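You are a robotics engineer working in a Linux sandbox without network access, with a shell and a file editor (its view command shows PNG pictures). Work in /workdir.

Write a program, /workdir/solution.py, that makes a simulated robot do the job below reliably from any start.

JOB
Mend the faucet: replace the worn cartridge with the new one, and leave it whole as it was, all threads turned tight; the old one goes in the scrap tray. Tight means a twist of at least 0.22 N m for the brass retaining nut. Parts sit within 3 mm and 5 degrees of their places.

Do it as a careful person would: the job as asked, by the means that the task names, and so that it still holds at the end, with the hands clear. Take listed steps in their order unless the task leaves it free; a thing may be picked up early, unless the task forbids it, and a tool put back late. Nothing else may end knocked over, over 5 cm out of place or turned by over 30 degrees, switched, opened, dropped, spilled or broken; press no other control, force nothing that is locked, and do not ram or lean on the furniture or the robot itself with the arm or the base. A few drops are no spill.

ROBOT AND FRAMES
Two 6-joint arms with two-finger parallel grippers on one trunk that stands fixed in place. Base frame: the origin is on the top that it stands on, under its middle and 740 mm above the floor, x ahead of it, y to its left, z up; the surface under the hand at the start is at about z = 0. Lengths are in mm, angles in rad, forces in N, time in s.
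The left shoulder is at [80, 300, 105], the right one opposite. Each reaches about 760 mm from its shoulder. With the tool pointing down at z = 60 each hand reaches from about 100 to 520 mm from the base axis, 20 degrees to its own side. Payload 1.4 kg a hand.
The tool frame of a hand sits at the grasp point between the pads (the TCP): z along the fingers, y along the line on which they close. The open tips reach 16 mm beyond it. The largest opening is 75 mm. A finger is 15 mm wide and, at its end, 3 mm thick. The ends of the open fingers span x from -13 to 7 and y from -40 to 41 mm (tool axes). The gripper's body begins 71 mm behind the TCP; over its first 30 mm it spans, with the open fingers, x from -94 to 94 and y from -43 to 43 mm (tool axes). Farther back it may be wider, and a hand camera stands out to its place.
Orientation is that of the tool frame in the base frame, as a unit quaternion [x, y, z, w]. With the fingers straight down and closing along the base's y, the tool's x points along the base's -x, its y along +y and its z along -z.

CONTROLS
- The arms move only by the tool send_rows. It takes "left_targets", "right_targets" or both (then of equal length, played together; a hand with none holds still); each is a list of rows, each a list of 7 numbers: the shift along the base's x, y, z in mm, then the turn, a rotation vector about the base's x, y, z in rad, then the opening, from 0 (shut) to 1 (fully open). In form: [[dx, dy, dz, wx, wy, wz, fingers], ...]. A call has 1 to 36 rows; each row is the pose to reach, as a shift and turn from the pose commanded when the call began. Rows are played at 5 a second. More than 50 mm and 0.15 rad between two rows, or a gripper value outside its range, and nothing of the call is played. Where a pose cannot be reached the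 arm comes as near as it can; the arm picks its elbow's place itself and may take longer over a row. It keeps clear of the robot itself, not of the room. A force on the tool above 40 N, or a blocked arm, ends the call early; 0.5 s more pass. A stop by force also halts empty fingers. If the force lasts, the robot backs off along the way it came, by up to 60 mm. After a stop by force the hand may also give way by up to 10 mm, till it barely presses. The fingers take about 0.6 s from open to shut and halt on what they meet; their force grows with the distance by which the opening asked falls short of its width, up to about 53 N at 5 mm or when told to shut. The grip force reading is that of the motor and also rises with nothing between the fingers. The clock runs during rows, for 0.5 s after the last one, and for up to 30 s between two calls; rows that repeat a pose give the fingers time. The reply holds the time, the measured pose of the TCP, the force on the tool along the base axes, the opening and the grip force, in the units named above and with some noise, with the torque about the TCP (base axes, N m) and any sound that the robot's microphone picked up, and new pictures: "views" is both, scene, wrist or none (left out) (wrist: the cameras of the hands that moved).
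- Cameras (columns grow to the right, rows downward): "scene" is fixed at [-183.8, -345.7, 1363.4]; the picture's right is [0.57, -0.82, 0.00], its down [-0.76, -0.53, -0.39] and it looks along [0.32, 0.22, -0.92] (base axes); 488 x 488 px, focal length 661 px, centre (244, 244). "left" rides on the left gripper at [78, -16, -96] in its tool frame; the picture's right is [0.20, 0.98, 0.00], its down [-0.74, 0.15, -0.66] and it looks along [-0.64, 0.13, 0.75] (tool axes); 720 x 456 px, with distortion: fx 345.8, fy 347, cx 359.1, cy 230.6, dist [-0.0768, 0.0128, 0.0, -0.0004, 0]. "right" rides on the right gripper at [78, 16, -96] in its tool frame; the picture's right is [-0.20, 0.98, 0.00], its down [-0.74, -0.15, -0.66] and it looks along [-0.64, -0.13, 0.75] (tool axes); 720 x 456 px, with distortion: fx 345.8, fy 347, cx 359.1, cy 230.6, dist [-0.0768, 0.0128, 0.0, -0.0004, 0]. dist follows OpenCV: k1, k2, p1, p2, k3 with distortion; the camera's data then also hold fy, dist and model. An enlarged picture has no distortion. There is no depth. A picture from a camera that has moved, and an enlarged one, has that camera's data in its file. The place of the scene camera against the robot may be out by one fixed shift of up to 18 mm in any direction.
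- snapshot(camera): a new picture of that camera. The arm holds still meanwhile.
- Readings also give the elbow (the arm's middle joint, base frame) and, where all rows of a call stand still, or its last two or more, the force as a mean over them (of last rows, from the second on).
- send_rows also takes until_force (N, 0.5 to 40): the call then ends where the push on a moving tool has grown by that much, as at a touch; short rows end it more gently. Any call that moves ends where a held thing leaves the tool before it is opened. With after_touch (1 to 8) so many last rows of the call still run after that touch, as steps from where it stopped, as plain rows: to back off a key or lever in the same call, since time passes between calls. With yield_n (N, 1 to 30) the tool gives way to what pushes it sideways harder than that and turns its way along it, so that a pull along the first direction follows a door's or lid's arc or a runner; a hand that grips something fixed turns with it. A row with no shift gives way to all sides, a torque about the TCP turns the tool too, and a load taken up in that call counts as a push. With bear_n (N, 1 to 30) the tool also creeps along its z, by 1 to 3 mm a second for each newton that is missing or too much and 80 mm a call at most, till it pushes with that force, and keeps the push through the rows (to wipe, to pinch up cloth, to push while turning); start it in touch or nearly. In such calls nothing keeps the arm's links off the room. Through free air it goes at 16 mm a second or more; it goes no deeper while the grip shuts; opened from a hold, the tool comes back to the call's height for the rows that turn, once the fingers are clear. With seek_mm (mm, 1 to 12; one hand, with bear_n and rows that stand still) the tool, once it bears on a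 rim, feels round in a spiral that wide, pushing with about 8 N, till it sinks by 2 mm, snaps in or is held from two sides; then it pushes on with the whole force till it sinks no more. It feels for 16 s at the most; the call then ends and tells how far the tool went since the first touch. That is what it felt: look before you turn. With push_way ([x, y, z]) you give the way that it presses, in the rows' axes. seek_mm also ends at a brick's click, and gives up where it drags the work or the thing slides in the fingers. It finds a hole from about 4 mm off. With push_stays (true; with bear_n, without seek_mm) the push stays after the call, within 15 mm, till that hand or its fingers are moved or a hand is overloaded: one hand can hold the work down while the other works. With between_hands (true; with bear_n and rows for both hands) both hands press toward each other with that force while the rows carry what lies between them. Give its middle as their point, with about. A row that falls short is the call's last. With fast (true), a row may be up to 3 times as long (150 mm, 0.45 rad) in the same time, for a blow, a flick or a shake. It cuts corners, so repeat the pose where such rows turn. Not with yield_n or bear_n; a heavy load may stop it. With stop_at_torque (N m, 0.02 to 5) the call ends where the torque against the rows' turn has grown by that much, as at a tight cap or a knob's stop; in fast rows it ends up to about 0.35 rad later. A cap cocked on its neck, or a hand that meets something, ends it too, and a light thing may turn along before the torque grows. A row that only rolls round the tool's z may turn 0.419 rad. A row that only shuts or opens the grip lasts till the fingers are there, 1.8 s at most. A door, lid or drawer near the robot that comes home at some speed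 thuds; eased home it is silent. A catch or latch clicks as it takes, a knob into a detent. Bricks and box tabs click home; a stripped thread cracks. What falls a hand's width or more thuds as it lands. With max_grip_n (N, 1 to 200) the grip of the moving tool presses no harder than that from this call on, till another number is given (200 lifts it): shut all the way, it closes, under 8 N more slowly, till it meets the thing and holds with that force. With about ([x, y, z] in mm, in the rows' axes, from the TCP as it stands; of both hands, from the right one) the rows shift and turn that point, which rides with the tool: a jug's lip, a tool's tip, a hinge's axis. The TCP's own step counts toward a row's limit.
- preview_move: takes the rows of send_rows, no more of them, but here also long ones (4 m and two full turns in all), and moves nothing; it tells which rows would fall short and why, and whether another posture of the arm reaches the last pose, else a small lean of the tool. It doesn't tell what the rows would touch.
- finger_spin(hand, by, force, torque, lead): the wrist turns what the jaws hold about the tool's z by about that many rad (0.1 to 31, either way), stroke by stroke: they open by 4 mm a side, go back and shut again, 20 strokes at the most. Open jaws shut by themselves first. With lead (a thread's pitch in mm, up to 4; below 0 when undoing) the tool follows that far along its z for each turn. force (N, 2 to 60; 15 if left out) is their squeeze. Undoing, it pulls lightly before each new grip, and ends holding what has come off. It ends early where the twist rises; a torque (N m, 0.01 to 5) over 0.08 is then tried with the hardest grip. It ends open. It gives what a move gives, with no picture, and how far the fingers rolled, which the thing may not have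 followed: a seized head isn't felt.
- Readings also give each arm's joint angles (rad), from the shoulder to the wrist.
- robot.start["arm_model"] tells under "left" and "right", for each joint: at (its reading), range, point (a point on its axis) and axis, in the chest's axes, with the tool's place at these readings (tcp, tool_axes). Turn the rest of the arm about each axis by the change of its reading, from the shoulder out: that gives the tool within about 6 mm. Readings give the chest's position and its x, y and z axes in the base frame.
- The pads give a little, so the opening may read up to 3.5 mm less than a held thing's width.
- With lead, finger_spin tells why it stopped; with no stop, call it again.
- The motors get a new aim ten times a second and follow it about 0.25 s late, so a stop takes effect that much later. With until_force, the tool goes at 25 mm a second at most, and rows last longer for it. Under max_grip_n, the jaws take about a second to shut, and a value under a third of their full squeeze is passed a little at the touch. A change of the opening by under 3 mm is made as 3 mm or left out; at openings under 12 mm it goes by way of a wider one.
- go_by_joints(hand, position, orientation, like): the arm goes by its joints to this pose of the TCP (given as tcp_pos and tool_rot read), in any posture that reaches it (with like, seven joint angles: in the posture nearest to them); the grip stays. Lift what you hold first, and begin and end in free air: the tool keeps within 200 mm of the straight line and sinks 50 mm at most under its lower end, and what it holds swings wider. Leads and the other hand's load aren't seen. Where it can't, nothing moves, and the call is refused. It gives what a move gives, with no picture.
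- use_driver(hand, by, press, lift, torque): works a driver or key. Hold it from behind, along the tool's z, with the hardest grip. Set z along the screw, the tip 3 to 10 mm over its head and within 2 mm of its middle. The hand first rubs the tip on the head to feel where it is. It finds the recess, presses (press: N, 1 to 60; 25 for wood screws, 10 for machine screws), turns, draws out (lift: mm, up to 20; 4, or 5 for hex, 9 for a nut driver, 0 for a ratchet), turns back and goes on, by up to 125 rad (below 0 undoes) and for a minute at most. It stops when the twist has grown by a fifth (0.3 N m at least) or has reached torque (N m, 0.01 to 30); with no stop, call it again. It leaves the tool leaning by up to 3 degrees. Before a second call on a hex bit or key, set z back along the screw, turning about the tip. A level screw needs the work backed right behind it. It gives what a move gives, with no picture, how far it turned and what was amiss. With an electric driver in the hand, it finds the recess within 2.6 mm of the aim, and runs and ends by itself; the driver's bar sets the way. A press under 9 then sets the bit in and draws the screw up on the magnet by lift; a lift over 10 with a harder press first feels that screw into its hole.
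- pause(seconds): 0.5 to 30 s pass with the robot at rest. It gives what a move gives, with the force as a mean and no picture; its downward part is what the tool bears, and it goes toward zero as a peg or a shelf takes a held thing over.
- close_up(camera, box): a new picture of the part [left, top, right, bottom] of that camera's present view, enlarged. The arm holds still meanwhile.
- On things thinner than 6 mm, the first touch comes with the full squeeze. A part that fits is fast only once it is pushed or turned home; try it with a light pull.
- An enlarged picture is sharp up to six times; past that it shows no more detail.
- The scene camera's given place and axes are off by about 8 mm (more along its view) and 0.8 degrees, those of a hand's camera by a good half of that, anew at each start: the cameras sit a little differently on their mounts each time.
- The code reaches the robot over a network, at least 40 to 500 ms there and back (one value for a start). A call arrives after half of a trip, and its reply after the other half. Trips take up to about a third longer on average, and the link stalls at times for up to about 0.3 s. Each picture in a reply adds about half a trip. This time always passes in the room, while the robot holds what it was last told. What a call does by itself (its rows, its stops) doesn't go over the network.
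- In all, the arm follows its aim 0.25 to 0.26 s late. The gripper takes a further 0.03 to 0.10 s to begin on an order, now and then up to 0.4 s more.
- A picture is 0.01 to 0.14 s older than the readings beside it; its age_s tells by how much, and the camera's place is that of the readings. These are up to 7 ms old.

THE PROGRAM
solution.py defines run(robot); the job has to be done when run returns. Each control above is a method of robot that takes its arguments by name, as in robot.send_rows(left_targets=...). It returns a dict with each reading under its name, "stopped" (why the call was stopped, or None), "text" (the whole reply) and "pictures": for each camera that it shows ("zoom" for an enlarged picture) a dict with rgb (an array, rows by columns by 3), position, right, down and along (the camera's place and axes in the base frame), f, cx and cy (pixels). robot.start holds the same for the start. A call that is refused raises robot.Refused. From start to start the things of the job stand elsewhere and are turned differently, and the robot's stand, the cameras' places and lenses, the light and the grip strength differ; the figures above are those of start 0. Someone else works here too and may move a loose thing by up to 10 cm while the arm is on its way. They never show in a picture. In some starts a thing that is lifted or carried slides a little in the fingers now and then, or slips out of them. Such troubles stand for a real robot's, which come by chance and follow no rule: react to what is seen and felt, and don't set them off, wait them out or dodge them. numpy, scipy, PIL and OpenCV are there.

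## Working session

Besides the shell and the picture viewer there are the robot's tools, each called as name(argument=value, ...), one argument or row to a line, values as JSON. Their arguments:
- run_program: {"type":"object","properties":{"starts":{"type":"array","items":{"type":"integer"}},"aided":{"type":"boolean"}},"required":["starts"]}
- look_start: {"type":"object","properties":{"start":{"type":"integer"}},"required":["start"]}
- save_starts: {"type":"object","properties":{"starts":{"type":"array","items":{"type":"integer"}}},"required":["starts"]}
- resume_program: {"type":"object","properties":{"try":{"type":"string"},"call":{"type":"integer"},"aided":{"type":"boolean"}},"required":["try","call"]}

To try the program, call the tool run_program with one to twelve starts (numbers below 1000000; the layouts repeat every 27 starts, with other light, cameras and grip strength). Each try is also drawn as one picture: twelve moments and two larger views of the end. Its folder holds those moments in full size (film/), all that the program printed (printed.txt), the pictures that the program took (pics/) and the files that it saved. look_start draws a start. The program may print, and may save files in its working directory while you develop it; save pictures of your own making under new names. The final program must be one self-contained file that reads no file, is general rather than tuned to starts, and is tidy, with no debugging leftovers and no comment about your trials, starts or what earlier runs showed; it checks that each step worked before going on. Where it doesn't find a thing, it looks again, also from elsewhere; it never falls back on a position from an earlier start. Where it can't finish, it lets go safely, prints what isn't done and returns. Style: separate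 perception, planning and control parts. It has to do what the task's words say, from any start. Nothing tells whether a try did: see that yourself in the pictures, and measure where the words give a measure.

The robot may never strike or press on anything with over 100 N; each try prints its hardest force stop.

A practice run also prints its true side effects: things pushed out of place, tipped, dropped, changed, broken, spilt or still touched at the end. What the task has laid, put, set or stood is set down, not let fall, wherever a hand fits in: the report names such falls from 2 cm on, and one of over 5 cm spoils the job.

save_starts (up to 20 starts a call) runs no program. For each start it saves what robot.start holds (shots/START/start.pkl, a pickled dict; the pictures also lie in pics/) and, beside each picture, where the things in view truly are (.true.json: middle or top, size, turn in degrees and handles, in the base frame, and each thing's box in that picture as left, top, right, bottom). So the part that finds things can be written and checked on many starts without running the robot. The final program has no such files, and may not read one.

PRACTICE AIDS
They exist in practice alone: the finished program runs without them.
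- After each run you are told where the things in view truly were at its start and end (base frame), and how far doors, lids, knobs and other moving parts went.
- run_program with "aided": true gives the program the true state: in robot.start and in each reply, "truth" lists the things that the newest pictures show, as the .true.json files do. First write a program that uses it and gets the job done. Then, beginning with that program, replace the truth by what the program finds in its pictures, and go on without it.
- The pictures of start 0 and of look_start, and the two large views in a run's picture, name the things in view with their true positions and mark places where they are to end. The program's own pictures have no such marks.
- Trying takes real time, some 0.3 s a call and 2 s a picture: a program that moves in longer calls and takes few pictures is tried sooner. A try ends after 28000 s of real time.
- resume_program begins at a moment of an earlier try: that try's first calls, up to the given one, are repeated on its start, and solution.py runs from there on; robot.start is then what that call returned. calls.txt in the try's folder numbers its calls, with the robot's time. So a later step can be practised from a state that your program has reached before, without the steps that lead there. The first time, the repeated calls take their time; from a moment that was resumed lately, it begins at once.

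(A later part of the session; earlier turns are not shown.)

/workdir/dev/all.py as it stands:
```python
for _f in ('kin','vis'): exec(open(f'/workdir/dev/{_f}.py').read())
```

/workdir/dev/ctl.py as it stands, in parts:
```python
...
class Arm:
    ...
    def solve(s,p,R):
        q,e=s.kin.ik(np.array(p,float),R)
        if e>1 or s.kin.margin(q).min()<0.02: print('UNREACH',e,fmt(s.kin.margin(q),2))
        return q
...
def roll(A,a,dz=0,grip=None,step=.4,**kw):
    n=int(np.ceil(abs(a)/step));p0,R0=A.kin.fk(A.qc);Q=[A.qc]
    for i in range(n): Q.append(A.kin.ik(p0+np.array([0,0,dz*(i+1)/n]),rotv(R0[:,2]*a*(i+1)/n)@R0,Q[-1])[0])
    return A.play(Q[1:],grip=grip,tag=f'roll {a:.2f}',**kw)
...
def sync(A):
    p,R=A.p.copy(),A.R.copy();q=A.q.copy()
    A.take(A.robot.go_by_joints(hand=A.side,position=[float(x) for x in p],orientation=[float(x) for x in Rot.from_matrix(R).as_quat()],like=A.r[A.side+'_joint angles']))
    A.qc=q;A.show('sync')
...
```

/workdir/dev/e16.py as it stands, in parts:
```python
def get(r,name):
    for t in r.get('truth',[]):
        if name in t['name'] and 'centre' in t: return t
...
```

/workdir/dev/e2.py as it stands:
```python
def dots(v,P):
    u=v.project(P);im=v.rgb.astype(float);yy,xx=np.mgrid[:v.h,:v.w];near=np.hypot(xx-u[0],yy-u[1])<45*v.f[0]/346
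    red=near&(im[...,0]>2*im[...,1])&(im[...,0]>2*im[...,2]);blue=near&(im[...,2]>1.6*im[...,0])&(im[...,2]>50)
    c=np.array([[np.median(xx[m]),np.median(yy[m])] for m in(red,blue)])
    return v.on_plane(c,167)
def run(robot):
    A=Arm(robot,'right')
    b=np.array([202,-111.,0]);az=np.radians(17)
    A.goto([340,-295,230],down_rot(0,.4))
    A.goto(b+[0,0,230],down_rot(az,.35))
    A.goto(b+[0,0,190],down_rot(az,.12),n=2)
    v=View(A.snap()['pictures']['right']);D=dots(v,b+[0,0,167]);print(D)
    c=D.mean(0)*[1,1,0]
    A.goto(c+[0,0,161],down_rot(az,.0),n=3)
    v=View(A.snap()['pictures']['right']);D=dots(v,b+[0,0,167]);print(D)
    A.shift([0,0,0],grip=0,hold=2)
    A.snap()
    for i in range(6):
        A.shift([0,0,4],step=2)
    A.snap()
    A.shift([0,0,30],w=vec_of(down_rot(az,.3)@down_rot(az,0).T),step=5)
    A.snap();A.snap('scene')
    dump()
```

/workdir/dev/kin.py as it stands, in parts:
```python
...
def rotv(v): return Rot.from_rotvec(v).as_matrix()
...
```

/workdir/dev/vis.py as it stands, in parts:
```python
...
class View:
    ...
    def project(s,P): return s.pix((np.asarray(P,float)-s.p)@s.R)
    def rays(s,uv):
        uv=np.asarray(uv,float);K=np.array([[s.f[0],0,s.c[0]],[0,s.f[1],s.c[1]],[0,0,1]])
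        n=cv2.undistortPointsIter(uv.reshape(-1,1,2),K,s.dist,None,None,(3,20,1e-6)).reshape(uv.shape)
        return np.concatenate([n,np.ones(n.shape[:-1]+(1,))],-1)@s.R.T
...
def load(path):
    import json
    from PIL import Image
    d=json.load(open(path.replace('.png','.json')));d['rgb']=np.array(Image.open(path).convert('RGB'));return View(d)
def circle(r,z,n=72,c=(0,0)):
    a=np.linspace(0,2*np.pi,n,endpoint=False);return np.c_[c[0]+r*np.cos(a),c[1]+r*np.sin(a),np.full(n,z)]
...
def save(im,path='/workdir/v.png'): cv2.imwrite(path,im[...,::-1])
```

View /workdir/v.png

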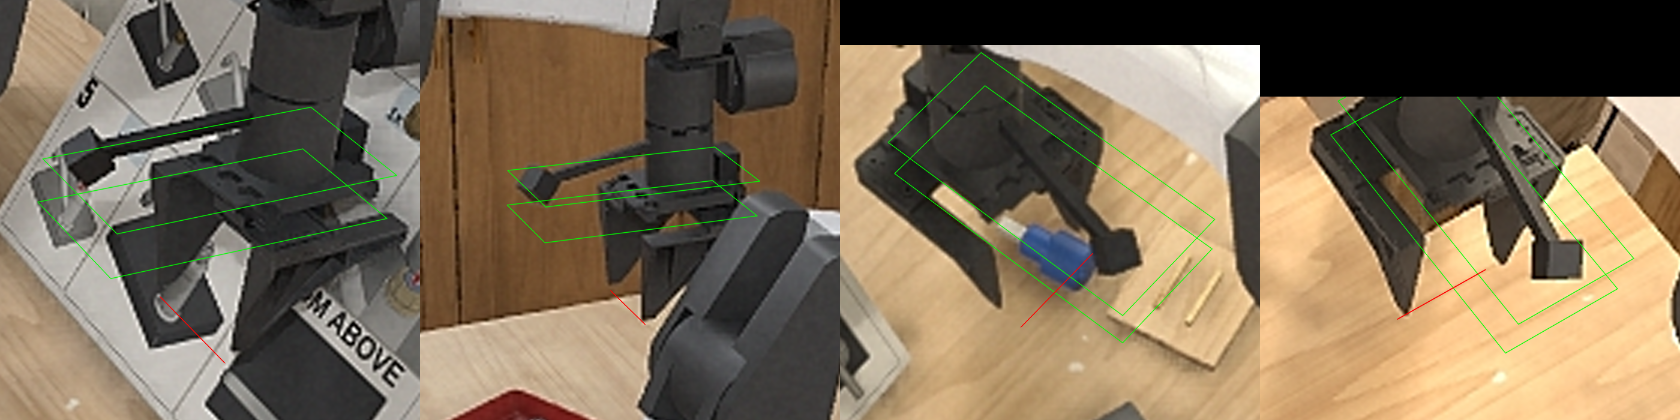

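```bash
cd /workdir; cat >> dev/all.py <<'EOF'

import json,pickle,glob
def truth_of(s):
    T={}
    for c in('scene','left','right'):
        for t in json.load(open(f'/workdir/shots/{s}/pics/000_{c}.true.json'))['things']: T.setdefault(t['name'],t)
    f=T['old kitchen faucet'];a=np.radians(f['yaw']);T['body']=(np.array(f['centre'])+rotv([0,0,a])@[72.5,-40,0])*[1,1,0];T['yaw']=a
    return T
EOF
cat > dev/t1.py <<'EOF'
exec(open('/workdir/dev/all.py').read())
for s in range(27):
    T=truth_of(s);b=T['body']
    g=lambda n:(*T[n]['centre'][:2],T[n]['yaw'],T[n]['tilt']) if n in T else None
    print(s,b[:2].round(),round(np.degrees(T['yaw'])),'dR %.0f dL %.0f'%(np.hypot(b[0]-60,b[1]+300),np.hypot(b[0]-60,b[1]-300)),'new',g('new cartridge'),'board',g('spare part board'),'leaf',g('leaflet'))
print(T['leaflet'])
EOF
python3 dev/t1.py | sed 's/\.0//g;s/, / /g'
```

```text
0 [ 191. -158.] -83 dR 193 dL 476 new (321 -406 -43 10) board (281 -294 -99 0) leaf (551 87 -89 0)
1 [148.  75.] -138 dR 385 dL 242 new (336 -241 95 10) board (268 -138 -87 0) leaf (554 85 -91 0)
2 [209.  -1.] -63 dR 334 dL 336 new (361 -193 -11 10) board (265 -149 -76 0) leaf (550 123 -91 0)
3 [ 237. -115.] -113 dR 256 dL 451 new (387 -229 -4 90) board (326 -325 -110 0) leaf (551 -83 -90 0)
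4 [ 202. -111.] -73 dR 236 dL 435 new (367 -324 73 90) board (267 -270 -101 0) leaf (550 -20 -91 0)
5 [239.  -9.] -62 dR 342 dL 357 new (310 -237 -76 10) board (373 -158 -88 0) leaf (547 118 -87 0)
6 [156. -62.] -115 dR 257 dL 374 new (266 -473 12 90) board (263 -369 -78 0) leaf (497 -223 -92 0)
7 [ 215. -183.] -87 dR 194 dL 508 new (363 -450 20 90) board (280 -361 -63 0) leaf (545 7 -94 0)
8 [204.  35.] -128 dR 365 dL 301 new (273 -197 -149 10) board (349 -323 -80 0) leaf (554 -19 -89 0)
9 [ 201. -204.] -108 dR 170 dL 523 new (440 -350 98 90) board (339 -394 -80 0) leaf (544 -9 -87 0)
10 [ 301. -148.] -46 dR 285 dL 508 new (365 -317 -78 90) board (260 -312 -88 0) leaf (547 48 -92 0)
11 [251. -63.] -71 dR 305 dL 410 new (421 -185 -56 90) board (327 -225 -84 0) leaf (554 164 -89 0)
12 [229. -43.] -72 dR 308 dL 383 new (385 -207 110 10) board (282 -188 -112 0) leaf (552 70 -89 0)
13 [ 173. -159.] -105 dR 181 dL 472 new (334 -361 -154 10) board (325 -475 -56 0) leaf (545 -157 -90 0)
14 [239.  10.] -77 dR 358 dL 341 new (323 -329 -169 90) board (293 -214 -98 0) leaf (544 69 -91 0)
15 [246. -47.] -67 dR 313 dL 394 new (254 -331 -104 90) board (292 -224 -117 0) leaf (540 138 -92 0)
16 [172. -33.] -94 dR 290 dL 351 new (264 -145 135 10) board (342 -240 -89 0) leaf (550 52 -92 0)
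17 [ 229. -105.] -62 dR 258 dL 439 new (344 -240 -125 10) board (261 -291 -89 0) leaf (544 -55 -91 0)
18 [131.  58.] -141 dR 366 dL 252 new (321 -342 -115 10) board (266 -227 -63 0) leaf (489 16 -88 0)
19 [195.  30.] -109 dR 357 dL 301 new (261 -173 -122 10) board (302 -272 -96 0) leaf (552 80 -88 0)
20 [225. -93.] -65 dR 265 dL 426 new (310 -289 180 90) board (334 -398 -93 0) leaf (542 15 -86 0)
21 [257.  18.] -73 dR 374 dL 344 new (276 -134 91 10) board (210 -183 -80 0) leaf (510 100 -90 0)
22 [225. -16.] -49 dR 329 dL 357 new (321 -239 -116 10) board (266 -153 -90 0) leaf (554 115 -89 0)
23 [149. -78.] -132 dR 239 dL 388 new (247 -396 161 10) board (290 -351 -112 0) leaf (501 -130 -91 0)
24 [ 182. -162.] -90 dR 185 dL 477 new (368 -309 40 10) board (258 -385 -101 0) leaf (543 -64 -89 0)
25 [165. -95.] -96 dR 230 dL 409 new (285 -442 9 10) board (292 -370 -106 0) leaf (545 -163 -91 0)
26 [ 305. -142.] -83 dR 292 dL 505 new (378 -305 112 6) board (389 -272 -115 0) leaf (560 50 -90 0)
{'name': 'leaflet' 'centre': [560 50 133] 'size': [420 193 265] 'yaw': -90 'tilt': 0 'foot_top_z': [0 265] 'box': [0 0 264 195]}
```

```bash
cd /workdir; ls runs/004_start4/pics/*.png | xargs -n1 basename | tr '\n' ' '; python3 - <<'EOF'
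exec(open('/workdir/dev/all.py').read())
for s in (0,1,2,3,4,5):
    st=pickle.load(open(f'shots/{s}/start.pkl','rb'))
    for h in('left','right'):
        v=View(st['pictures'][h]);p=np.array(st[h+'_tcp_pos']);R=Rot.from_quat(st[h+'_tool_rot']).as_matrix()
        print(s,h,((v.p-p)@R).round(1),(R.T@v.R)[:,2].round(3),v.f,v.c,v.dist,st[h+'_opening'])
a=cv2.imread('runs/014_start1/pics/002_zoom.png');b=cv2.imread('runs/014_start6/pics/002_zoom.png');c=cv2.imread('shots/3/pics/000_right.png');d=cv2.imread('shots/3/pics/000_left.png')
g=lambda x:(255*(x/255.)**.55).astype(np.uint8)
cv2.imwrite('v.png',np.vstack([np.hstack([g(a),g(b)]),np.hstack([g(c),g(d)])]))
EOF
```

```text
000_left.png 000_right.png 000_scene.png 008_right.png 013_right.png 044_right.png 045_zoom.png 049_right.png 051_right.png 054_right.png 056_right.png 0 left [ 77.6 -16.1 -96.1] [-0.642  0.135  0.755] [345.8 347. ] [359.1 230.6] [-0.0768  0.0128  0.     -0.0004  0.    ] 75.0
0 right [ 77.2  16.6 -96.3] [-0.641 -0.131  0.756] [345.8 347. ] [359.1 230.6] [-0.0768  0.0128  0.     -0.0004  0.    ] 75.0
1 left [ 77.9 -15.7 -96.4] [-0.641  0.133  0.756] [345.8 347. ] [359.1 230.6] [-0.0768  0.0128  0.     -0.0004  0.    ] 75.0
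1 right [ 77.4  16.7 -96.4] [-0.642 -0.133  0.755] [345.8 347. ] [359.1 230.6] [-0.0768  0.0128  0.     -0.0004  0.    ] 75.0
2 left [ 78.2 -16.5 -96.1] [-0.645  0.133  0.753] [345.8 347. ] [359.1 230.6] [-0.0768  0.0128  0.     -0.0004  0.    ] 75.0
2 right [ 77.8  15.8 -96.5] [-0.643 -0.134  0.754] [345.8 347. ] [359.1 230.6] [-0.0768  0.0128  0.     -0.0004  0.    ] 75.0
3 left [ 78.4 -15.8 -96.3] [-0.641  0.135  0.755] [345.8 347. ] [359.1 230.6] [-0.0768  0.0128  0.     -0.0004  0.    ] 74.9
3 right [ 78.6  17.1 -95.8] [-0.641 -0.132  0.756] [345.8 347. ] [359.1 230.6] [-0.0768  0.0128  0.     -0.0004  0.    ] 74.9
4 left [ 78.3 -16.5 -95.9] [-0.644  0.133  0.754] [345.8 347. ] [359.1 230.6] [-0.0768  0.0128  0.     -0.0004  0.    ] 75.0
4 right [ 75.6  15.6 -94.2] [-0.642 -0.133  0.755] [345.8 347. ] [359.1 230.6] [-0.0768  0.0128  0.     -0.0004  0.    ] 75.0
5 left [ 78.8 -15.4 -96.4] [-0.644  0.132  0.754] [345.8 347. ] [359.1 230.6] [-0.0768  0.0128  0.     -0.0004  0.    ] 75.0
5 right [ 78.8  17.  -96.7] [-0.642 -0.133  0.755] [345.8 347. ] [359.1 230.6] [-0.0768  0.0128  0.     -0.0004  0.    ] 75.0
```

View /workdir/v.png

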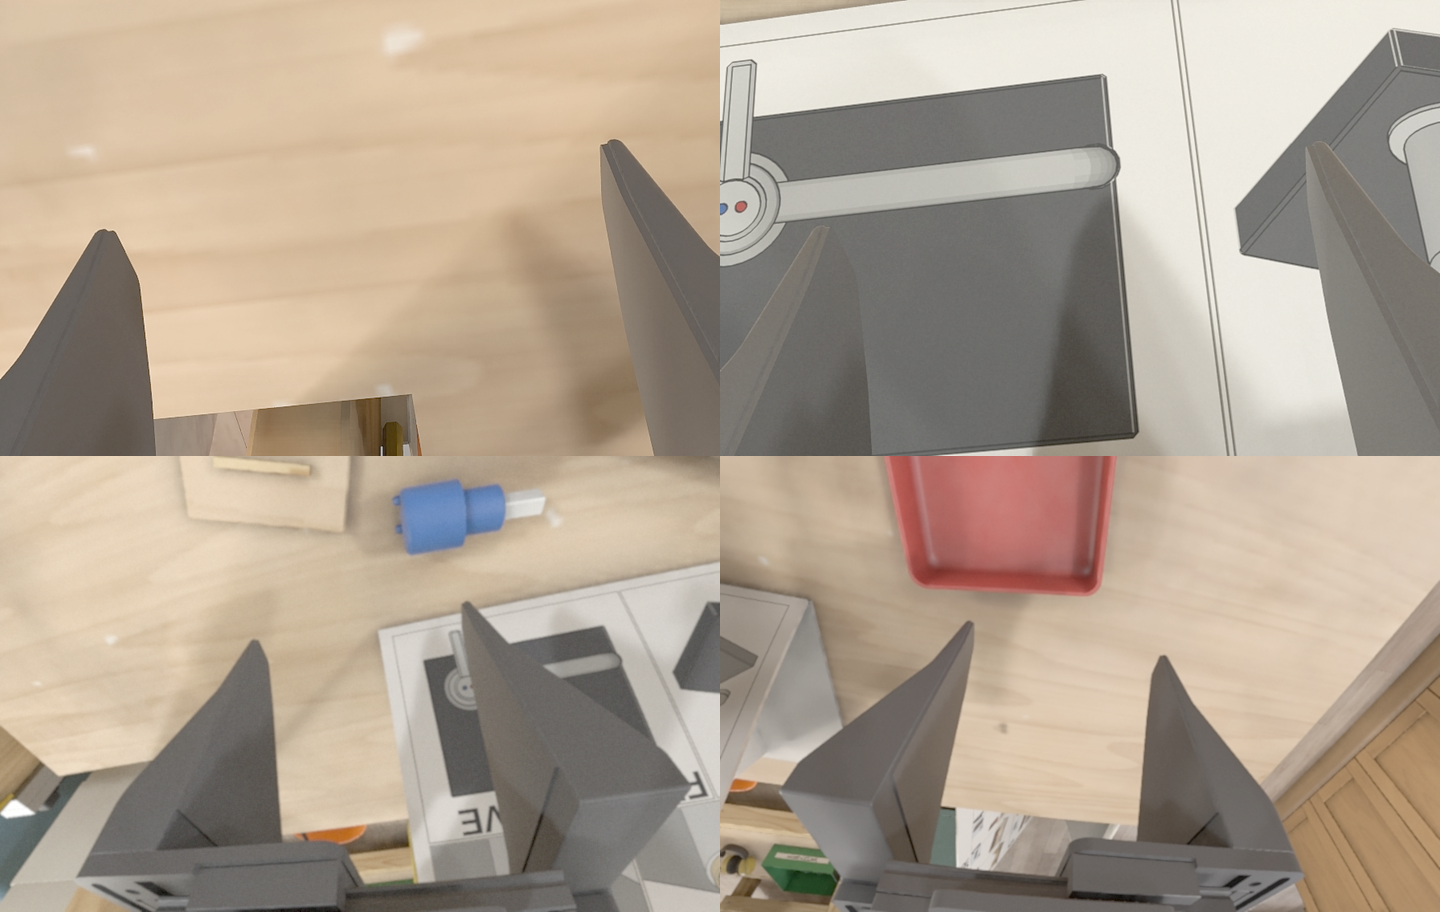

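```bash
cd /workdir; python3 - <<'EOF'
exec(open('/workdir/dev/all.py').read())
rows=[]
for h,cs in(('right',((255,185),(465,148))),('left',((250,166),(443,200)))):
    ims=[]
    for s in range(12):
        st=pickle.load(open(f'shots/{s}/start.pkl','rb'));v=View(st['pictures'][h])
        col=[]
        for c in cs:
            im=cv2.resize(v.rgb[c[1]-30:c[1]+30,c[0]-30:c[0]+30],None,fx=2,fy=2,interpolation=cv2.INTER_CUBIC).copy()
            cv2.drawMarker(im,(60,60),(0,255,0),0,8);col.append(im)
        ims.append(np.vstack(col))
    rows.append(np.hstack(ims))
save(np.vstack(rows))
for s in range(27):
    st=pickle.load(open(f'shots/{s}/start.pkl','rb'));v=View(st['pictures']['right']);print(v.f,v.c,end=' ') if s%5==0 else 0
EOF
```

```text
[345.8 347. ] [359.1 230.6] [345.8 347. ] [359.1 230.6] [345.8 347. ] [359.1 230.6] [345.8 347. ] [359.1 230.6] [345.8 347. ] [359.1 230.6] [345.8 347. ] [359.1 230.6] 
```

View /workdir/v.png

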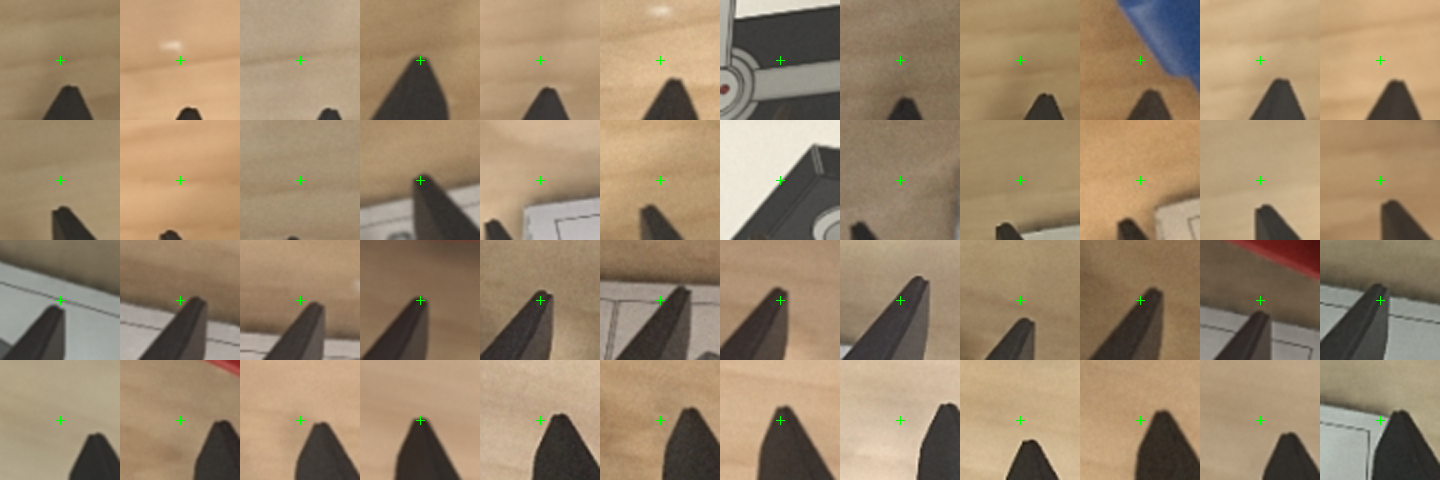

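```bash
cd /workdir; python3 - <<'EOF'
exec(open('/workdir/dev/all.py').read())
v=load('runs/014_start1/pics/034_right.png')
k=2.2;im=cv2.resize((255*(v.rgb/255.)**.5).astype(np.uint8),None,fx=k,fy=k,interpolation=cv2.INTER_CUBIC)
for x in range(0,720,20):
    for y in range(0,456,20): cv2.circle(im,(int((x+.5)*k),int((y+.5)*k)),1 if x%100 or y%100 else 3,(0,255,0),-1)
save(im[int(140*k):,int(80*k):int(700*k)])
z=load('runs/014_start1/pics/002_zoom.png');f=load('runs/014_start1/pics/000_right.png')
m=(z.rgb.max(2)<95).astype(np.uint8);m[385:,160:600]=0
for c in cv2.findContours(m,cv2.RETR_EXTERNAL,cv2.CHAIN_APPROX_NONE)[0]:
    if cv2.contourArea(c)>3000:
        a=cv2.approxPolyDP(c,1.2,True)[:,0].astype(float);print(f.project(z.p+z.rays(a)).round(1).tolist())
EOF
```

```text
[[263.5, 209.5], [258.8, 208.3], [255.7, 209.9], [229.1, 254.9], [219.1, 267.4], [219.4, 297.2], [279.4, 297.7], [278.9, 285.1], [278.1, 283.1], [277.7, 273.3], [272.9, 230.1], [271.3, 225.3]]
[[458.6, 173.2], [457.0, 174.8], [455.1, 175.2], [455.1, 186.6], [455.9, 186.6], [455.6, 191.7], [455.9, 189.8], [456.7, 190.5], [456.3, 192.5], [457.1, 192.5], [456.3, 193.3], [456.4, 195.7], [457.1, 196.5], [456.4, 197.3], [457.1, 197.7], [456.4, 202.0], [457.6, 208.7], [457.6, 207.9], [458.3, 207.9], [458.0, 211.1], [466.5, 258.1], [463.8, 260.5], [462.2, 260.5], [462.2, 261.3], [460.6, 262.5], [457.1, 263.3], [457.5, 263.7], [455.6, 265.3], [454.4, 264.9], [452.5, 266.9], [450.1, 267.3], [449.3, 268.9], [448.2, 269.3], [454.8, 270.0], [454.6, 292.1], [463.2, 286.9], [463.2, 285.3], [466.0, 283.0], [467.1, 283.3], [466.7, 283.0], [467.9, 282.6], [467.5, 282.2], [469.1, 280.6], [471.4, 280.6], [472.9, 284.5], [475.5, 297.4], [500.4, 297.1], [500.8, 219.1], [495.8, 214.7], [464.4, 175.6], [461.7, 173.3]]
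```

View /workdir/v.png

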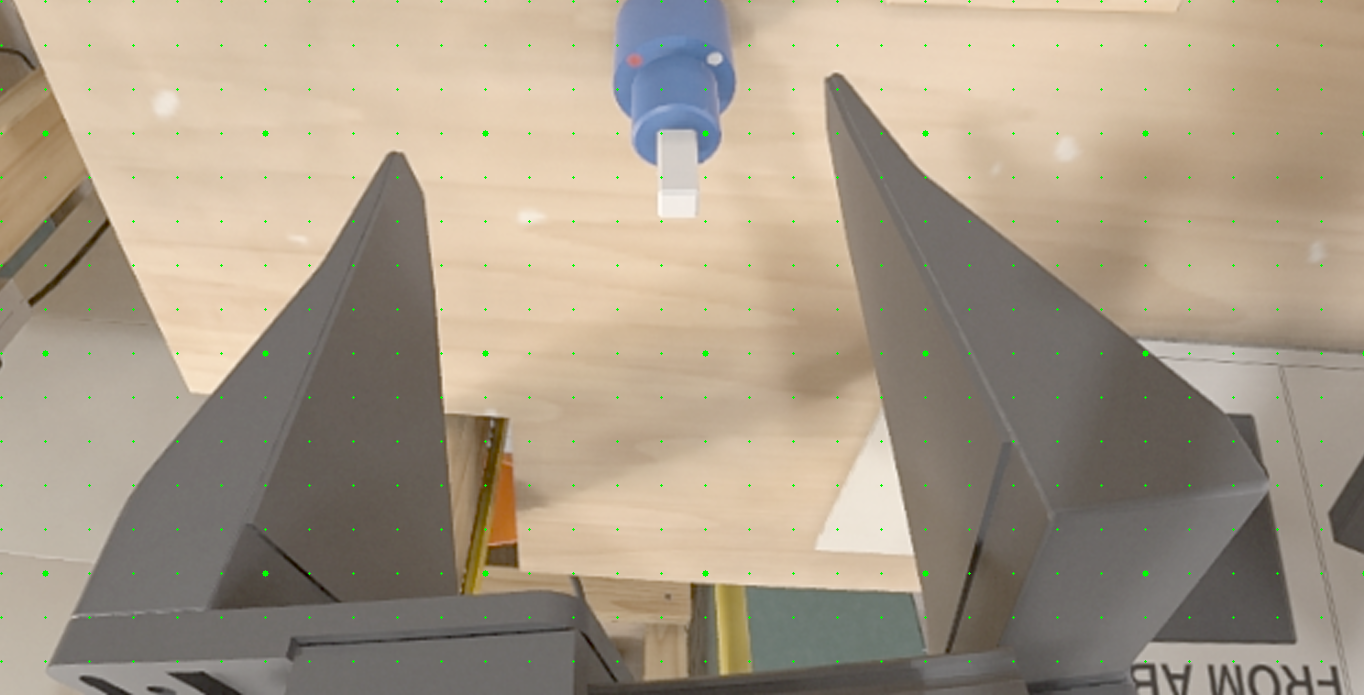

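```bash
mkdir -p /workdir/src; cd /workdir; cat > src/a_geo.py <<'EOF'
"""Mend a faucet: swap its worn cartridge for the new one and put it together again.

The file has five parts: geometry, perception, planning, control and the job.
Poses are 4 x 4 matrices; lengths are in mm and angles in rad.
"""
import cv2
import numpy as np
from scipy.spatial import ConvexHull
from scipy.spatial.transform import Rotation

# ============================================================================
# Geometry
# ============================================================================

X, Y, Z = np.eye(3)
DEG = np.pi / 180


def unit(v):
    v = np.asarray(v, float)
    return v / np.maximum(np.linalg.norm(v, axis=-1, keepdims=True), 1e-12)


def wrap(angle, period=2 * np.pi):
    return (angle + period / 2) % period - period / 2


def heading(angle):
    return np.array([np.cos(angle), np.sin(angle), 0.0])


def bearing(v):
    return np.arctan2(v[1], v[0])


def shift(v):
    pose = np.eye(4)
    pose[:3, 3] = v
    return pose


def turn(vector, about=(0, 0, 0)):
    """The turn by a rotation vector about a point."""
    pose = np.eye(4)
    pose[:3, :3] = cv2.Rodrigues(np.asarray(vector, float))[0]
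    pose[:3, 3] = about - pose[:3, :3] @ np.asarray(about, float)
    return pose


def turn_between(a, b):
    """The rotation vector of the shortest turn from direction a to direction b."""
    axis = np.cross(unit(a), unit(b))
    return unit(axis) * np.arctan2(np.linalg.norm(axis), unit(a) @ unit(b))


def rotation_vector(pose):
    return Rotation.from_matrix(pose[:3, :3]).as_rotvec()


def inverse(pose):
    return np.linalg.inv(pose)


def carry(pose, points):
    return np.asarray(points, float) @ pose[:3, :3].T + pose[:3, 3]


def place(pose):
    return pose[:3, 3]


def yaw_of(pose):
    return np.arctan2(pose[1, 0] - pose[0, 1], pose[0, 0] + pose[1, 1])


def tilt_of(pose):
    return np.arccos(np.clip(pose[2, 2], -1, 1))


def difference(a, b):
    """Shift and rotation vector, in base axes, that lead from pose b to pose a."""
    return np.r_[place(a) - place(b), rotation_vector(a @ inverse(b))]


def moved(pose, step):
    """The pose after a shift and a turn about its own origin, both in base axes."""
    return shift(step[:3]) @ turn(step[3:], place(pose)) @ pose


def blend(a, b, share):
    return moved(a, difference(b, a) * share)
EOF
cat > src/b_core.py <<'EOF'


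# ============================================================================
# Perception: cameras, solid models and fitting them to the edges in pictures
# ============================================================================

class View:
    """A picture with its camera. `fix` corrects the camera's given pose."""

    def __init__(self, picture, fix=np.eye(4)):
        self.rgb = np.asarray(picture["rgb"], np.uint8)
        given = shift(picture["position"])
        axes = np.array([picture["right"], picture["down"], picture["along"]]).T
        given[:3, :3] = Rotation.from_matrix(axes).as_matrix()
        self.pose = fix @ given
        self.eye = place(self.pose)
        self.focal = np.array([picture["f"], picture.get("fy", picture["f"])], float)
        self.centre = np.array([picture["cx"], picture["cy"]], float)
        self.dist = np.array(picture.get("dist", np.zeros(5)), float)
        self.size = np.array(self.rgb.shape[1::-1])
        self.log = np.log(cv2.GaussianBlur(self.rgb.astype(np.float32), (0, 0), 0.8) + 25)
        self.fields = {}

    def project(self, points):
        local = (np.asarray(points, float) - self.eye) @ self.pose[:3, :3]
        x, y = np.moveaxis(local[..., :2] / np.maximum(local[..., 2:], 1e-3), -1, 0)
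        k1, k2, p1, p2, k3 = self.dist
        r = np.minimum(x * x + y * y, 3.0)
        gain = 1 + r * (k1 + r * (k2 + r * k3))
        bent = [x * gain + 2 * p1 * x * y + p2 * (r + 2 * x * x),
                y * gain + 2 * p2 * x * y + p1 * (r + 2 * y * y)]
        return np.stack(bent, -1) * self.focal + self.centre

    def ray(self, pixel):
        matrix = np.diag([*self.focal, 1.0])
        matrix[:2, 2] = self.centre
        flat = cv2.undistortPoints(np.array([[pixel]], float), matrix, self.dist)[0, 0]
        return self.pose[:3, :3] @ [*flat, 1.0]

    def at_height(self, pixel, z):
        ray = self.ray(pixel)
        return self.eye + ray * (z - self.eye[2]) / min(ray[2], -1e-3)

    def pixels_per_mm(self, point):
        return self.focal[0] / max((point - self.eye) @ self.pose[:3, 2], 20.0)

    def shows(self, pixels, border=2):
        return np.all((pixels > border) & (pixels < self.size - 1 - border), axis=-1)

    def outline(self, points, tangents):
        """Pixels and unit normals of edge points."""
        pixels = self.project(points)
        along = unit(self.project(points + 0.1 * tangents) - pixels)
        return pixels, np.c_[-along[:, 1], along[:, 0]]

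    def edge_field(self, blur):
        """Edge directions as doubled angles, near unit length on any clear edge."""
        if blur not in self.fields:
            gx, gy = (cv2.Sobel(self.log, -1, *d, scale=1 / 8) for d in ((1, 0), (0, 1)))
            field = np.dstack([(gx * gx - gy * gy).sum(2), (2 * gx * gy).sum(2)])
            field /= (gx * gx + gy * gy).sum(2)[..., None] + 0.05 ** 2
            self.fields[blur] = cv2.GaussianBlur(field, (0, 0), blur)
        return self.fields[blur]

    def edges_across(self, pixels, normals, reach):
        """Offsets and clearness (0 to 1) of the edges on a line across each point."""
        steps = np.arange(-reach - 2, reach + 3, dtype=float)
        line = pixels[:, None] + steps[:, None] * normals[:, None]
        side = 1.5 * np.c_[normals[:, 1], -normals[:, 0]][:, None]
        strips = [sample(self.log, line + k * side) for k in (-1, 0, 1)]
        mean = sum(strips) / 3
        slope = np.linalg.norm(mean[:, 2:] - mean[:, :-2], axis=2) / 2
        slant = np.linalg.norm(strips[2] - strips[0], axis=2)[:, 2:-2] / 3
        before, here, after = slope[:, :-2], slope[:, 1:-1], slope[:, 2:]
        peak = (here > before) & (here >= after)
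        offsets = steps[2:-2] + peak * 0.5 * (after - before) / np.maximum(2 * here - before - after, 1e-9)
        return offsets, peak * here ** 2 / (here ** 2 + 6 * slant ** 2 + 0.035 ** 2)


def sample(image, pixels):
    return cv2.remap(image, pixels.astype(np.float32), None, cv2.INTER_LINEAR,
                     borderMode=cv2.BORDER_REPLICATE)


def segment_points(a, b, spacing):
    a, b = np.asarray(a, float), np.asarray(b, float)
    count = max(1, int(np.linalg.norm(b - a) / spacing))
    points = a + (np.arange(count)[:, None] + 0.5) / count * (b - a)
    return np.c_[points, np.tile(unit(b - a), (count, 1))]


class Block:
    """A convex solid with the straight edges that are worth looking for."""

    def __init__(self, corners, lines=(), spacing=2.0):
        self.corners = np.asarray(corners, float)
        self.planes = np.unique(ConvexHull(self.corners).equations.round(6), axis=0)
        self.marks = np.vstack([np.zeros((0, 6))] + [segment_points(a, b, spacing) for a, b in lines])

    @classmethod
    def between(cls, bottom, top, spacing=2.0):
        """The solid between two polygons, with all its edges."""
        bottom, top = np.asarray(bottom, float), np.asarray(top, float)
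        lines = [*zip(bottom, np.roll(bottom, 1, 0)), *zip(top, np.roll(top, 1, 0)), *zip(bottom, top)]
        return cls(np.vstack([bottom, top]), lines, spacing)

    @classmethod
    def prism(cls, polygon, low, high, spacing=2.0):
        return cls.between([(x, y, low) for x, y in polygon], [(x, y, high) for x, y in polygon], spacing)

    def edges(self, eye):
        return self.marks

    def crossing(self, points, eye):
        """Where the lines from the points to the eye enter and leave, as shares."""
        start = points @ self.planes[:, :3].T + self.planes[:, 3] + 0.3
        rate = (eye - points) @ self.planes[:, :3].T
        share = -start / np.where(rate == 0, 1e-9, rate)
        return np.where(rate < 0, share, 0).max(1).clip(0), np.where(rate >= 0, share, 1).min(1).clip(None, 1)

    def hides(self, points, eye):
        enter, leave = self.crossing(points, eye)
        return enter < leave

    def distance(self, points):
        return (points @ self.planes[:, :3].T + self.planes[:, 3]).max(-1)


class Lathe:
    """A solid of revolution. Its profile of (r, z) runs counterclockwise; a corner
    given as (r, z, True) shows as a ring."""

    CELL = 0.2

    def __init__(self, profile, pose=np.eye(4), spacing=2.0):
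        self.pose, self.back = pose, inverse(pose)
        corners = np.array([corner[:2] for corner in profile], float)
        self.low = np.array([0, corners[:, 1].min()]) - 1
        radius, top = corners.max(0)
        cells = (corners - self.low) / self.CELL
        section = np.zeros((cells.max(0)[::-1] + 6).astype(int), np.uint8)
        cv2.fillPoly(section, [cells.round().astype(np.int32)], 1)
        section[:, :5] = section[:, 5:6]
        self.section = cv2.erode(section, np.ones((4, 4), np.uint8)) > 0
        self.box = Block.prism(rectangle(2 * radius + 1, 2 * radius + 1), self.low[1], top + 1)
        self.rings = np.vstack([np.zeros((0, 6))] + [ring(*c[:2], spacing) for c in profile if len(c) > 2])
        walls = [segment_points([*a, 0], [*b, 0], spacing) for a, b in zip(corners, corners[1:]) if b[1] > a[1]]
        self.walls = np.vstack([np.zeros((0, 6))] + walls)

    def edges(self, eye):
        eye = carry(self.back, eye)
        r, z, _, dr, dz, _ = self.walls.T
        cosine = (dz * r + dr * (eye[2] - z)) / (dz * np.hypot(*eye[:2]) + 1e-9)
        marks = [self.rings]
        for sign in (1, -1):
            angle = bearing(eye) + sign * np.arccos(cosine.clip(-1, 1))
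            c, s = np.cos(angle), np.sin(angle)
            points = np.c_[r * c, r * s, z]
            tangents = unit(np.cross(np.c_[dz * c, dz * s, -dr], eye - points))
            marks.append(np.c_[points, tangents][np.abs(cosine) < 1])
        return carry_marks(self.pose, np.vstack(marks))

    def hides(self, points, eye):
        points, eye = carry(self.back, points), carry(self.back, eye)
        enter, leave = self.box.crossing(points, eye)
        hidden = enter < leave
        shares = np.linspace(enter[hidden], leave[hidden], 40).T[..., None]
        path = points[hidden, None] + shares * (eye - points[hidden, None])
        column = ((np.hypot(path[..., 0], path[..., 1]) - self.low[0]) / self.CELL + 1).astype(int)
        row = ((path[..., 2] - self.low[1]) / self.CELL + 1).astype(int)
        rows, columns = self.section.shape
        hidden[hidden] = self.section[row.clip(0, rows - 1), column.clip(0, columns - 1)].any(1)
        return hidden

    def distance(self, points):
        return self.box.distance(carry(self.back, points))


def rectangle(width, length, chamfer=0.0, middle=(0, 0)):
    x, y = width / 2, length / 2
    corners = [(x, y - chamfer), (x - chamfer, y), (chamfer - x, y), (-x, y - chamfer)]
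    corners = np.array(corners if chamfer else corners[::2])
    return np.vstack([corners, -corners]) + middle


def ring(radius, z, spacing):
    angle = np.linspace(0, 2 * np.pi, max(8, int(2 * np.pi * radius / spacing)), endpoint=False)
    c, s = np.cos(angle), np.sin(angle)
    return np.c_[radius * c, radius * s, z + 0 * c, -s, c, 0 * c]


def carry_marks(pose, marks):
    return np.c_[carry(pose, marks[:, :3]), marks[:, 3:] @ pose[:3, :3].T]


def hidden_by(bodies, points, eye):
    """Which points the bodies, given as (solids, pose), hide from the eye."""
    hidden = np.zeros(len(points), bool)
    for solids, pose in bodies:
        back = inverse(pose)
        local, local_eye = carry(back, points), carry(back, eye)
        for solid in solids:
            hidden[~hidden] = solid.hides(local[~hidden], local_eye)
    return hidden


def visible_marks(solids, pose, eye, others=()):
    """Edge points and tangents of the solids, in their own frame, that the eye sees."""
    marks = np.vstack([solid.edges(carry(inverse(pose), eye)) for solid in solids])
    return marks[~hidden_by([(solids, pose), *others], carry(pose, marks[:, :3]), eye)]


def best_shift(view, marks, reach):
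    """Slide the edge points over the picture by up to reach mm: (score, shift in pixels)."""
    scale = view.pixels_per_mm(marks[:, :3].mean(0))
    pixels, normals = view.outline(marks[:, :3], marks[:, 3:])
    keep = np.flatnonzero(view.shows(pixels))
    if len(keep) < 20:
        return 0.0, np.zeros(2)
    keep = keep[::len(keep) // 250 + 1]
    (nx, ny), pixels = normals[keep].T, pixels[keep]
    stride = max(2, round(reach * scale / 14))
    steps = np.arange(-np.ceil(reach * scale / stride), np.ceil(reach * scale / stride) + 1) * stride
    shifts = np.stack(np.meshgrid(steps, steps), -1).reshape(-1, 2)
    field = sample(view.edge_field(0.6 * stride), pixels + shifts[:, None])
    scores = (field[..., 0] * (nx * nx - ny * ny) + field[..., 1] * 2 * nx * ny).mean(1)
    return scores.max(), shifts[scores.argmax()]


def refine(solids, pose, views, expected, spread, others=(), widths=(3.0, 2.0, 1.4, 1.0, 0.7)):
    """Fit the pose to the edges in the views, which share one eye.

    The pose is held near `expected` by `spread`: three lengths and three angles along
    the axes of `expected`. Returns the pose and the share of the outline that was found.
    """
    axes = np.kron(np.eye(2), expected[:3, :3])
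    stiffness = axes @ np.diag(1 / np.square(spread)) @ axes.T
    found = np.zeros(0)
    for width in widths:
        local = visible_marks(solids, pose, views[0].eye, others)
        for _ in range(3):
            marks = carry_marks(pose, local)
            normal, pull, found = stiffness.copy(), stiffness @ difference(expected, pose), np.zeros(0)
            for view in views:
                jacobian, offset, weight, blur = edge_pull(view, marks, place(pose), width)
                normal += (jacobian.T * weight) @ jacobian / (3 * blur) ** 2
                pull += (jacobian.T * weight) @ offset / (3 * blur) ** 2
                found = np.r_[found, weight]
            pose = moved(pose, np.linalg.solve(normal, pull))
    return pose, found.sum() / max(len(found), 60)


def edge_pull(view, marks, origin, width):
    """For each edge point in the view: how a move of the body shifts it across its edge,
    how far off the picture's edge lies, and how surely there is one."""
    blur = width * np.sqrt(view.focal[0] / 346)
    pixels, normals = view.outline(marks[:, :3], marks[:, 3:])
    keep = view.shows(pixels, 4)
    points, pixels, normals = marks[keep, :3], pixels[keep], normals[keep]
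    if not keep.any():
        return np.zeros((0, 6)), np.zeros(0), np.zeros(0), blur
    offsets, clearness = view.edges_across(pixels, normals, int(3 * blur + 1))
    likelihood = clearness * np.exp(-0.5 * (offsets / blur) ** 2)
    total = likelihood.sum(1)
    slopes = np.stack([((view.project(points + 0.1 * axis) - pixels) * normals).sum(1) / 0.1
                       for axis in (X, Y, Z)], 1)
    offset = (likelihood * offsets).sum(1) / (total + 1e-9)
    return np.c_[slopes, np.cross(points - origin, slopes)], offset, 1.25 * total / (total + 0.25), blur


def locate(solids, guesses, views, reach, spread, others=(), level=False, tries=3):
    """Search round each guessed pose, refine the likeliest, return (pose, share found).

    With `level` the search keeps the height of a guess, else its distance from the eye.
    """
    view, ranked = views[0], []
    for guess in guesses:
        marks = carry_marks(guess, visible_marks(solids, guess, view.eye, others))
        if len(marks) < 20:
            continue
        score, step = best_shift(view, marks, reach)
        pixel = view.project(place(guess))
        if level:
            step = view.at_height(pixel + step, guess[2, 3]) - view.at_height(pixel, guess[2, 3])
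        else:
            step = (view.ray(pixel + step) - view.ray(pixel)) * view.focal[0] / view.pixels_per_mm(place(guess))
        ranked.append((score, shift(step) @ guess))
    ranked.sort(key=lambda entry: -entry[0])
    fits = [refine(solids, pose, views, pose, spread, others) for _, pose in ranked[:tries]]
    return max(fits, key=lambda fit: fit[1], default=(np.eye(4), 0.0))
EOF
cat > dev/lib.py <<'EOF'
import glob,json,pickle,time,os
for _f in sorted(glob.glob('/workdir/src/[a-f]_*.py')): exec(compile(open(_f).read(),_f,'exec'))
from PIL import Image
np.set_printoptions(precision=2,suppress=True,linewidth=200)
def picture(path):
    d=json.load(open(path.replace('.png','.json')));d['rgb']=np.array(Image.open(path).convert('RGB'));return d
def load(path,fix=np.eye(4)): return View(picture(path),fix)
def save(im,path='/workdir/v.png'): cv2.imwrite(path,im[...,::-1])
def overlay(view,bodies,others=(),k=1,gamma=.7,crop=None):
    im=cv2.resize((255*(view.rgb/255.)**gamma).astype(np.uint8),None,fx=k,fy=k,interpolation=cv2.INTER_CUBIC)
    cols=[(0,255,0),(255,0,255),(0,255,255),(255,255,0)]
    for i,(s,p) in enumerate(bodies):
        m=carry_marks(p,visible_marks(s,p,view.eye,[b for j,b in enumerate(bodies) if j!=i]+list(others)))
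        for u in view.project(m[:,:3]):
            if view.shows(u): cv2.circle(im,tuple((((u+.5)*k-.5)*16).round().astype(int)),12,cols[i%4],-1,cv2.LINE_AA,4)
    return im
def tile(ims,cols,scale=1):
    h=max(i.shape[0] for i in ims);w=max(i.shape[1] for i in ims)
    ims=[cv2.copyMakeBorder(i,0,h-i.shape[0],0,w-i.shape[1],0) for i in ims];ims+=[ims[0]*0]*(-len(ims)%cols)
    im=np.vstack([np.hstack(ims[i:i+cols]) for i in range(0,len(ims),cols)])
    return im if scale==1 else cv2.resize(im,None,fx=scale,fy=scale,interpolation=cv2.INTER_AREA)
def start(s): return pickle.load(open(f'/workdir/shots/{s}/start.pkl','rb'))
def tool_of(r,h):
    T=shift(r[h+'_tcp_pos']);T[:3,:3]=Rotation.from_quat(r[h+'_tool_rot']).as_matrix();return T
def truth_of(s):
    T={}
    for c in('scene','left','right'):
        for t in json.load(open(f'/workdir/shots/{s%27}/pics/000_{c}.true.json'))['things']: T.setdefault(t['name'],t)
    f=T['old kitchen faucet'];a=np.radians(f['yaw']);T['F']=shift(np.array(f['centre'])*[1,1,0])@turn(Z*a)@shift([72.5,-40,0])
    return T
EOF
cat > dev/t2.py <<'EOF'
exec(open('/workdir/dev/lib.py').read())
from scipy.optimize import least_squares
st=start(1);Tt=tool_of(st,'right');v=View(st['pictures']['right'],inverse(Tt))
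L=np.array([(397,152),(388,155),(322,265),(133,495),(73,617),(212,610),(424,195),(452,595)])/2.2+[79.5,139.5]
R=np.array([(832,75),(841,75),(915,168),(1228,415),(1268,485),(1055,513),(828,125),(928,652)])/2.2+[79.5,139.5]
P0=np.array([[0,0,16],[0,3,16],[0,8,-10],[0,25,-50],[0,28,-60],[0,0,-60],[-13,0,8],[-40,0,-60.]])
def f(x):
    P=x[:24].reshape(8,3);A=moved(np.eye(4),x[24:]);Q=P+[0,37.5,0]
    e=np.c_[v.project(carry(A,Q*[1,-1,1]))-L,v.project(carry(A,Q))-R];e[7]*=.05
    return np.r_[e.ravel(),P[[0,5,6,7],1]*5,x[24:27]/3,x[27:]/.007,(P[0,2]-16)*3,(P-P0).ravel()*.01]
r=least_squares(f,np.r_[P0.ravel(),np.zeros(6)]);print(r.x[:24].reshape(8,3),r.x[24:],r.fun[:32].reshape(8,4))
EOF
python3 dev/t2.py
```

```text
[[  6.4   -0.    15.92]
 [  9.19  -0.02  11.3 ]
 [ 11.05   3.15 -15.34]
 [ -9.61  34.75 -40.6 ]
 [  6.16  22.22 -59.71]
 [ 12.86   0.16 -62.5 ]
 [ -5.5   -0.08  18.18]
 [-49.74  -0.   -45.82]] [ 0.01  1.19 -6.24  0.01  0.    0.01] [[ 0.96 -1.41  1.23  0.84]
 [-0.2  -1.17  0.18  1.1 ]
 [-0.27 -1.84  0.26  1.68]
 [ 0.83 10.88 -1.38 -9.19]
 [-0.17 -3.61  0.44  2.98]
 [-1.12 -3.99 -0.9   3.77]
 [ 0.54 -1.49  1.61  1.08]
 [ 0.05  1.17 -0.13 -1.08]]
```

```bash
cd /workdir; sed -i 's/e\[7\]\*=.05/e[7]*=.05;e[3]*=.05/; s#x\[27:\]/.007#x[27:]/.03#' dev/t2.py; python3 dev/t2.py; python3 - <<'EOF'
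exec(open('/workdir/dev/lib.py').read())
ims=[]
for n in(49,51,54,56):
    v=load(f'runs/004_start4/pics/0{n}_right.png');ims.append((255*(v.rgb/255.)**.5).astype(np.uint8)[140:])
save(tile(ims,2))
EOF
grep -n "o=" runs/004_start4/printed.txt | tail -6 | cut -c1-200; cat dev/e2.py | tail -12
```

```text
[[  5.96   0.08  15.93]
 [  6.31   1.51  14.94]
 [  9.82   3.9  -14.5 ]
 [ -7.24  32.82 -42.64]
 [  7.72  21.02 -60.99]
 [ 13.36  -0.   -63.22]
 [ -5.97  -0.01  18.11]
 [-49.52  -0.   -46.57]] [ 0.    0.91 -5.67  0.03  0.    0.01] [[ 0.26  0.01 -0.54 -0.11]
 [ 0.03  0.16 -0.02 -0.15]
 [ 0.    0.    0.   -0.  ]
 [ 0.03  0.73 -0.13 -0.61]
 [ 0.04  0.63 -0.08 -0.52]
 [-0.06 -1.13  0.18  0.98]
 [ 0.03 -0.18  0.13  0.14]
 [ 0.13  1.24 -0.05 -1.18]]
48:pause t=42.0 r p=[202.5 -111.7 191.6] rot=[3.7 -7.0 53.3] f=[0.9 1.0 1.0] tq=[-0.07 -0.02 0.01] o=75.0 g=0.2 q=[0.92 -0.06 1.60 1.47 1.57 -0.01]  
70:goto t=44.5 r p=[200.6 -112.0 235.0] rot=[9.0 -17.2 52.6] f=[1.0 -1.0 -3.6] tq=[0.01 -0.03 0.08] o=75.0 g=0.1 q=[0.93 -0.18 1.53 1.46 1.56 -0.00]  right joints allow a turn about the tool's z of: [
72:shift t=46.0 r p=[200.5 -111.9 235.1] rot=[9.1 -17.2 52.7] f=[0.7 -0.2 -0.9] tq=[-0.01 0.03 0.05] o=75.0 g=0.1 q=[0.93 -0.18 1.53 1.46 1.56 -0.00]  right joints allow a turn about the tool's z of: 
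74:shift t=48.2 r p=[200.7 -111.8 235.3] rot=[9.1 -17.2 52.7] f=[0.7 -0.3 -0.5] tq=[0.00 0.01 -0.01] o=45.0 g=0.1 q=[0.93 -0.18 1.53 1.46 1.56 -0.00]  right joints allow a turn about the tool's z of: 
76:shift t=50.4 r p=[200.6 -111.7 235.4] rot=[9.1 -17.2 52.7] f=[1.8 0.5 -0.3] tq=[-0.05 0.02 0.00] o=23.0 g=0.0 q=[0.93 -0.18 1.53 1.46 1.56 -0.00]  right joints allow a turn about the tool's z of: [
78:shift t=52.6 r p=[200.6 -111.6 235.5] rot=[9.1 -17.3 52.7] f=[0.4 0.5 -0.2] tq=[-0.03 0.06 0.04] o=0.0 g=46.1 q=[0.93 -0.18 1.53 1.46 1.56 -0.00]  right joints allow a turn about the tool's z of: [
    v=View(A.snap()['pictures']['right']);D=dots(v,b+[0,0,167]);print(D)
    c=D.mean(0)*[1,1,0]
    A.goto(c+[0,0,161],down_rot(az,.0),n=3)
    v=View(A.snap()['pictures']['right']);D=dots(v,b+[0,0,167]);print(D)
    A.shift([0,0,0],grip=0,hold=2)
    A.snap()
    for i in range(6):
        A.shift([0,0,4],step=2)
    A.snap()
    A.shift([0,0,30],w=vec_of(down_rot(az,.3)@down_rot(az,0).T),step=5)
    A.snap();A.snap('scene')
    dump()
```

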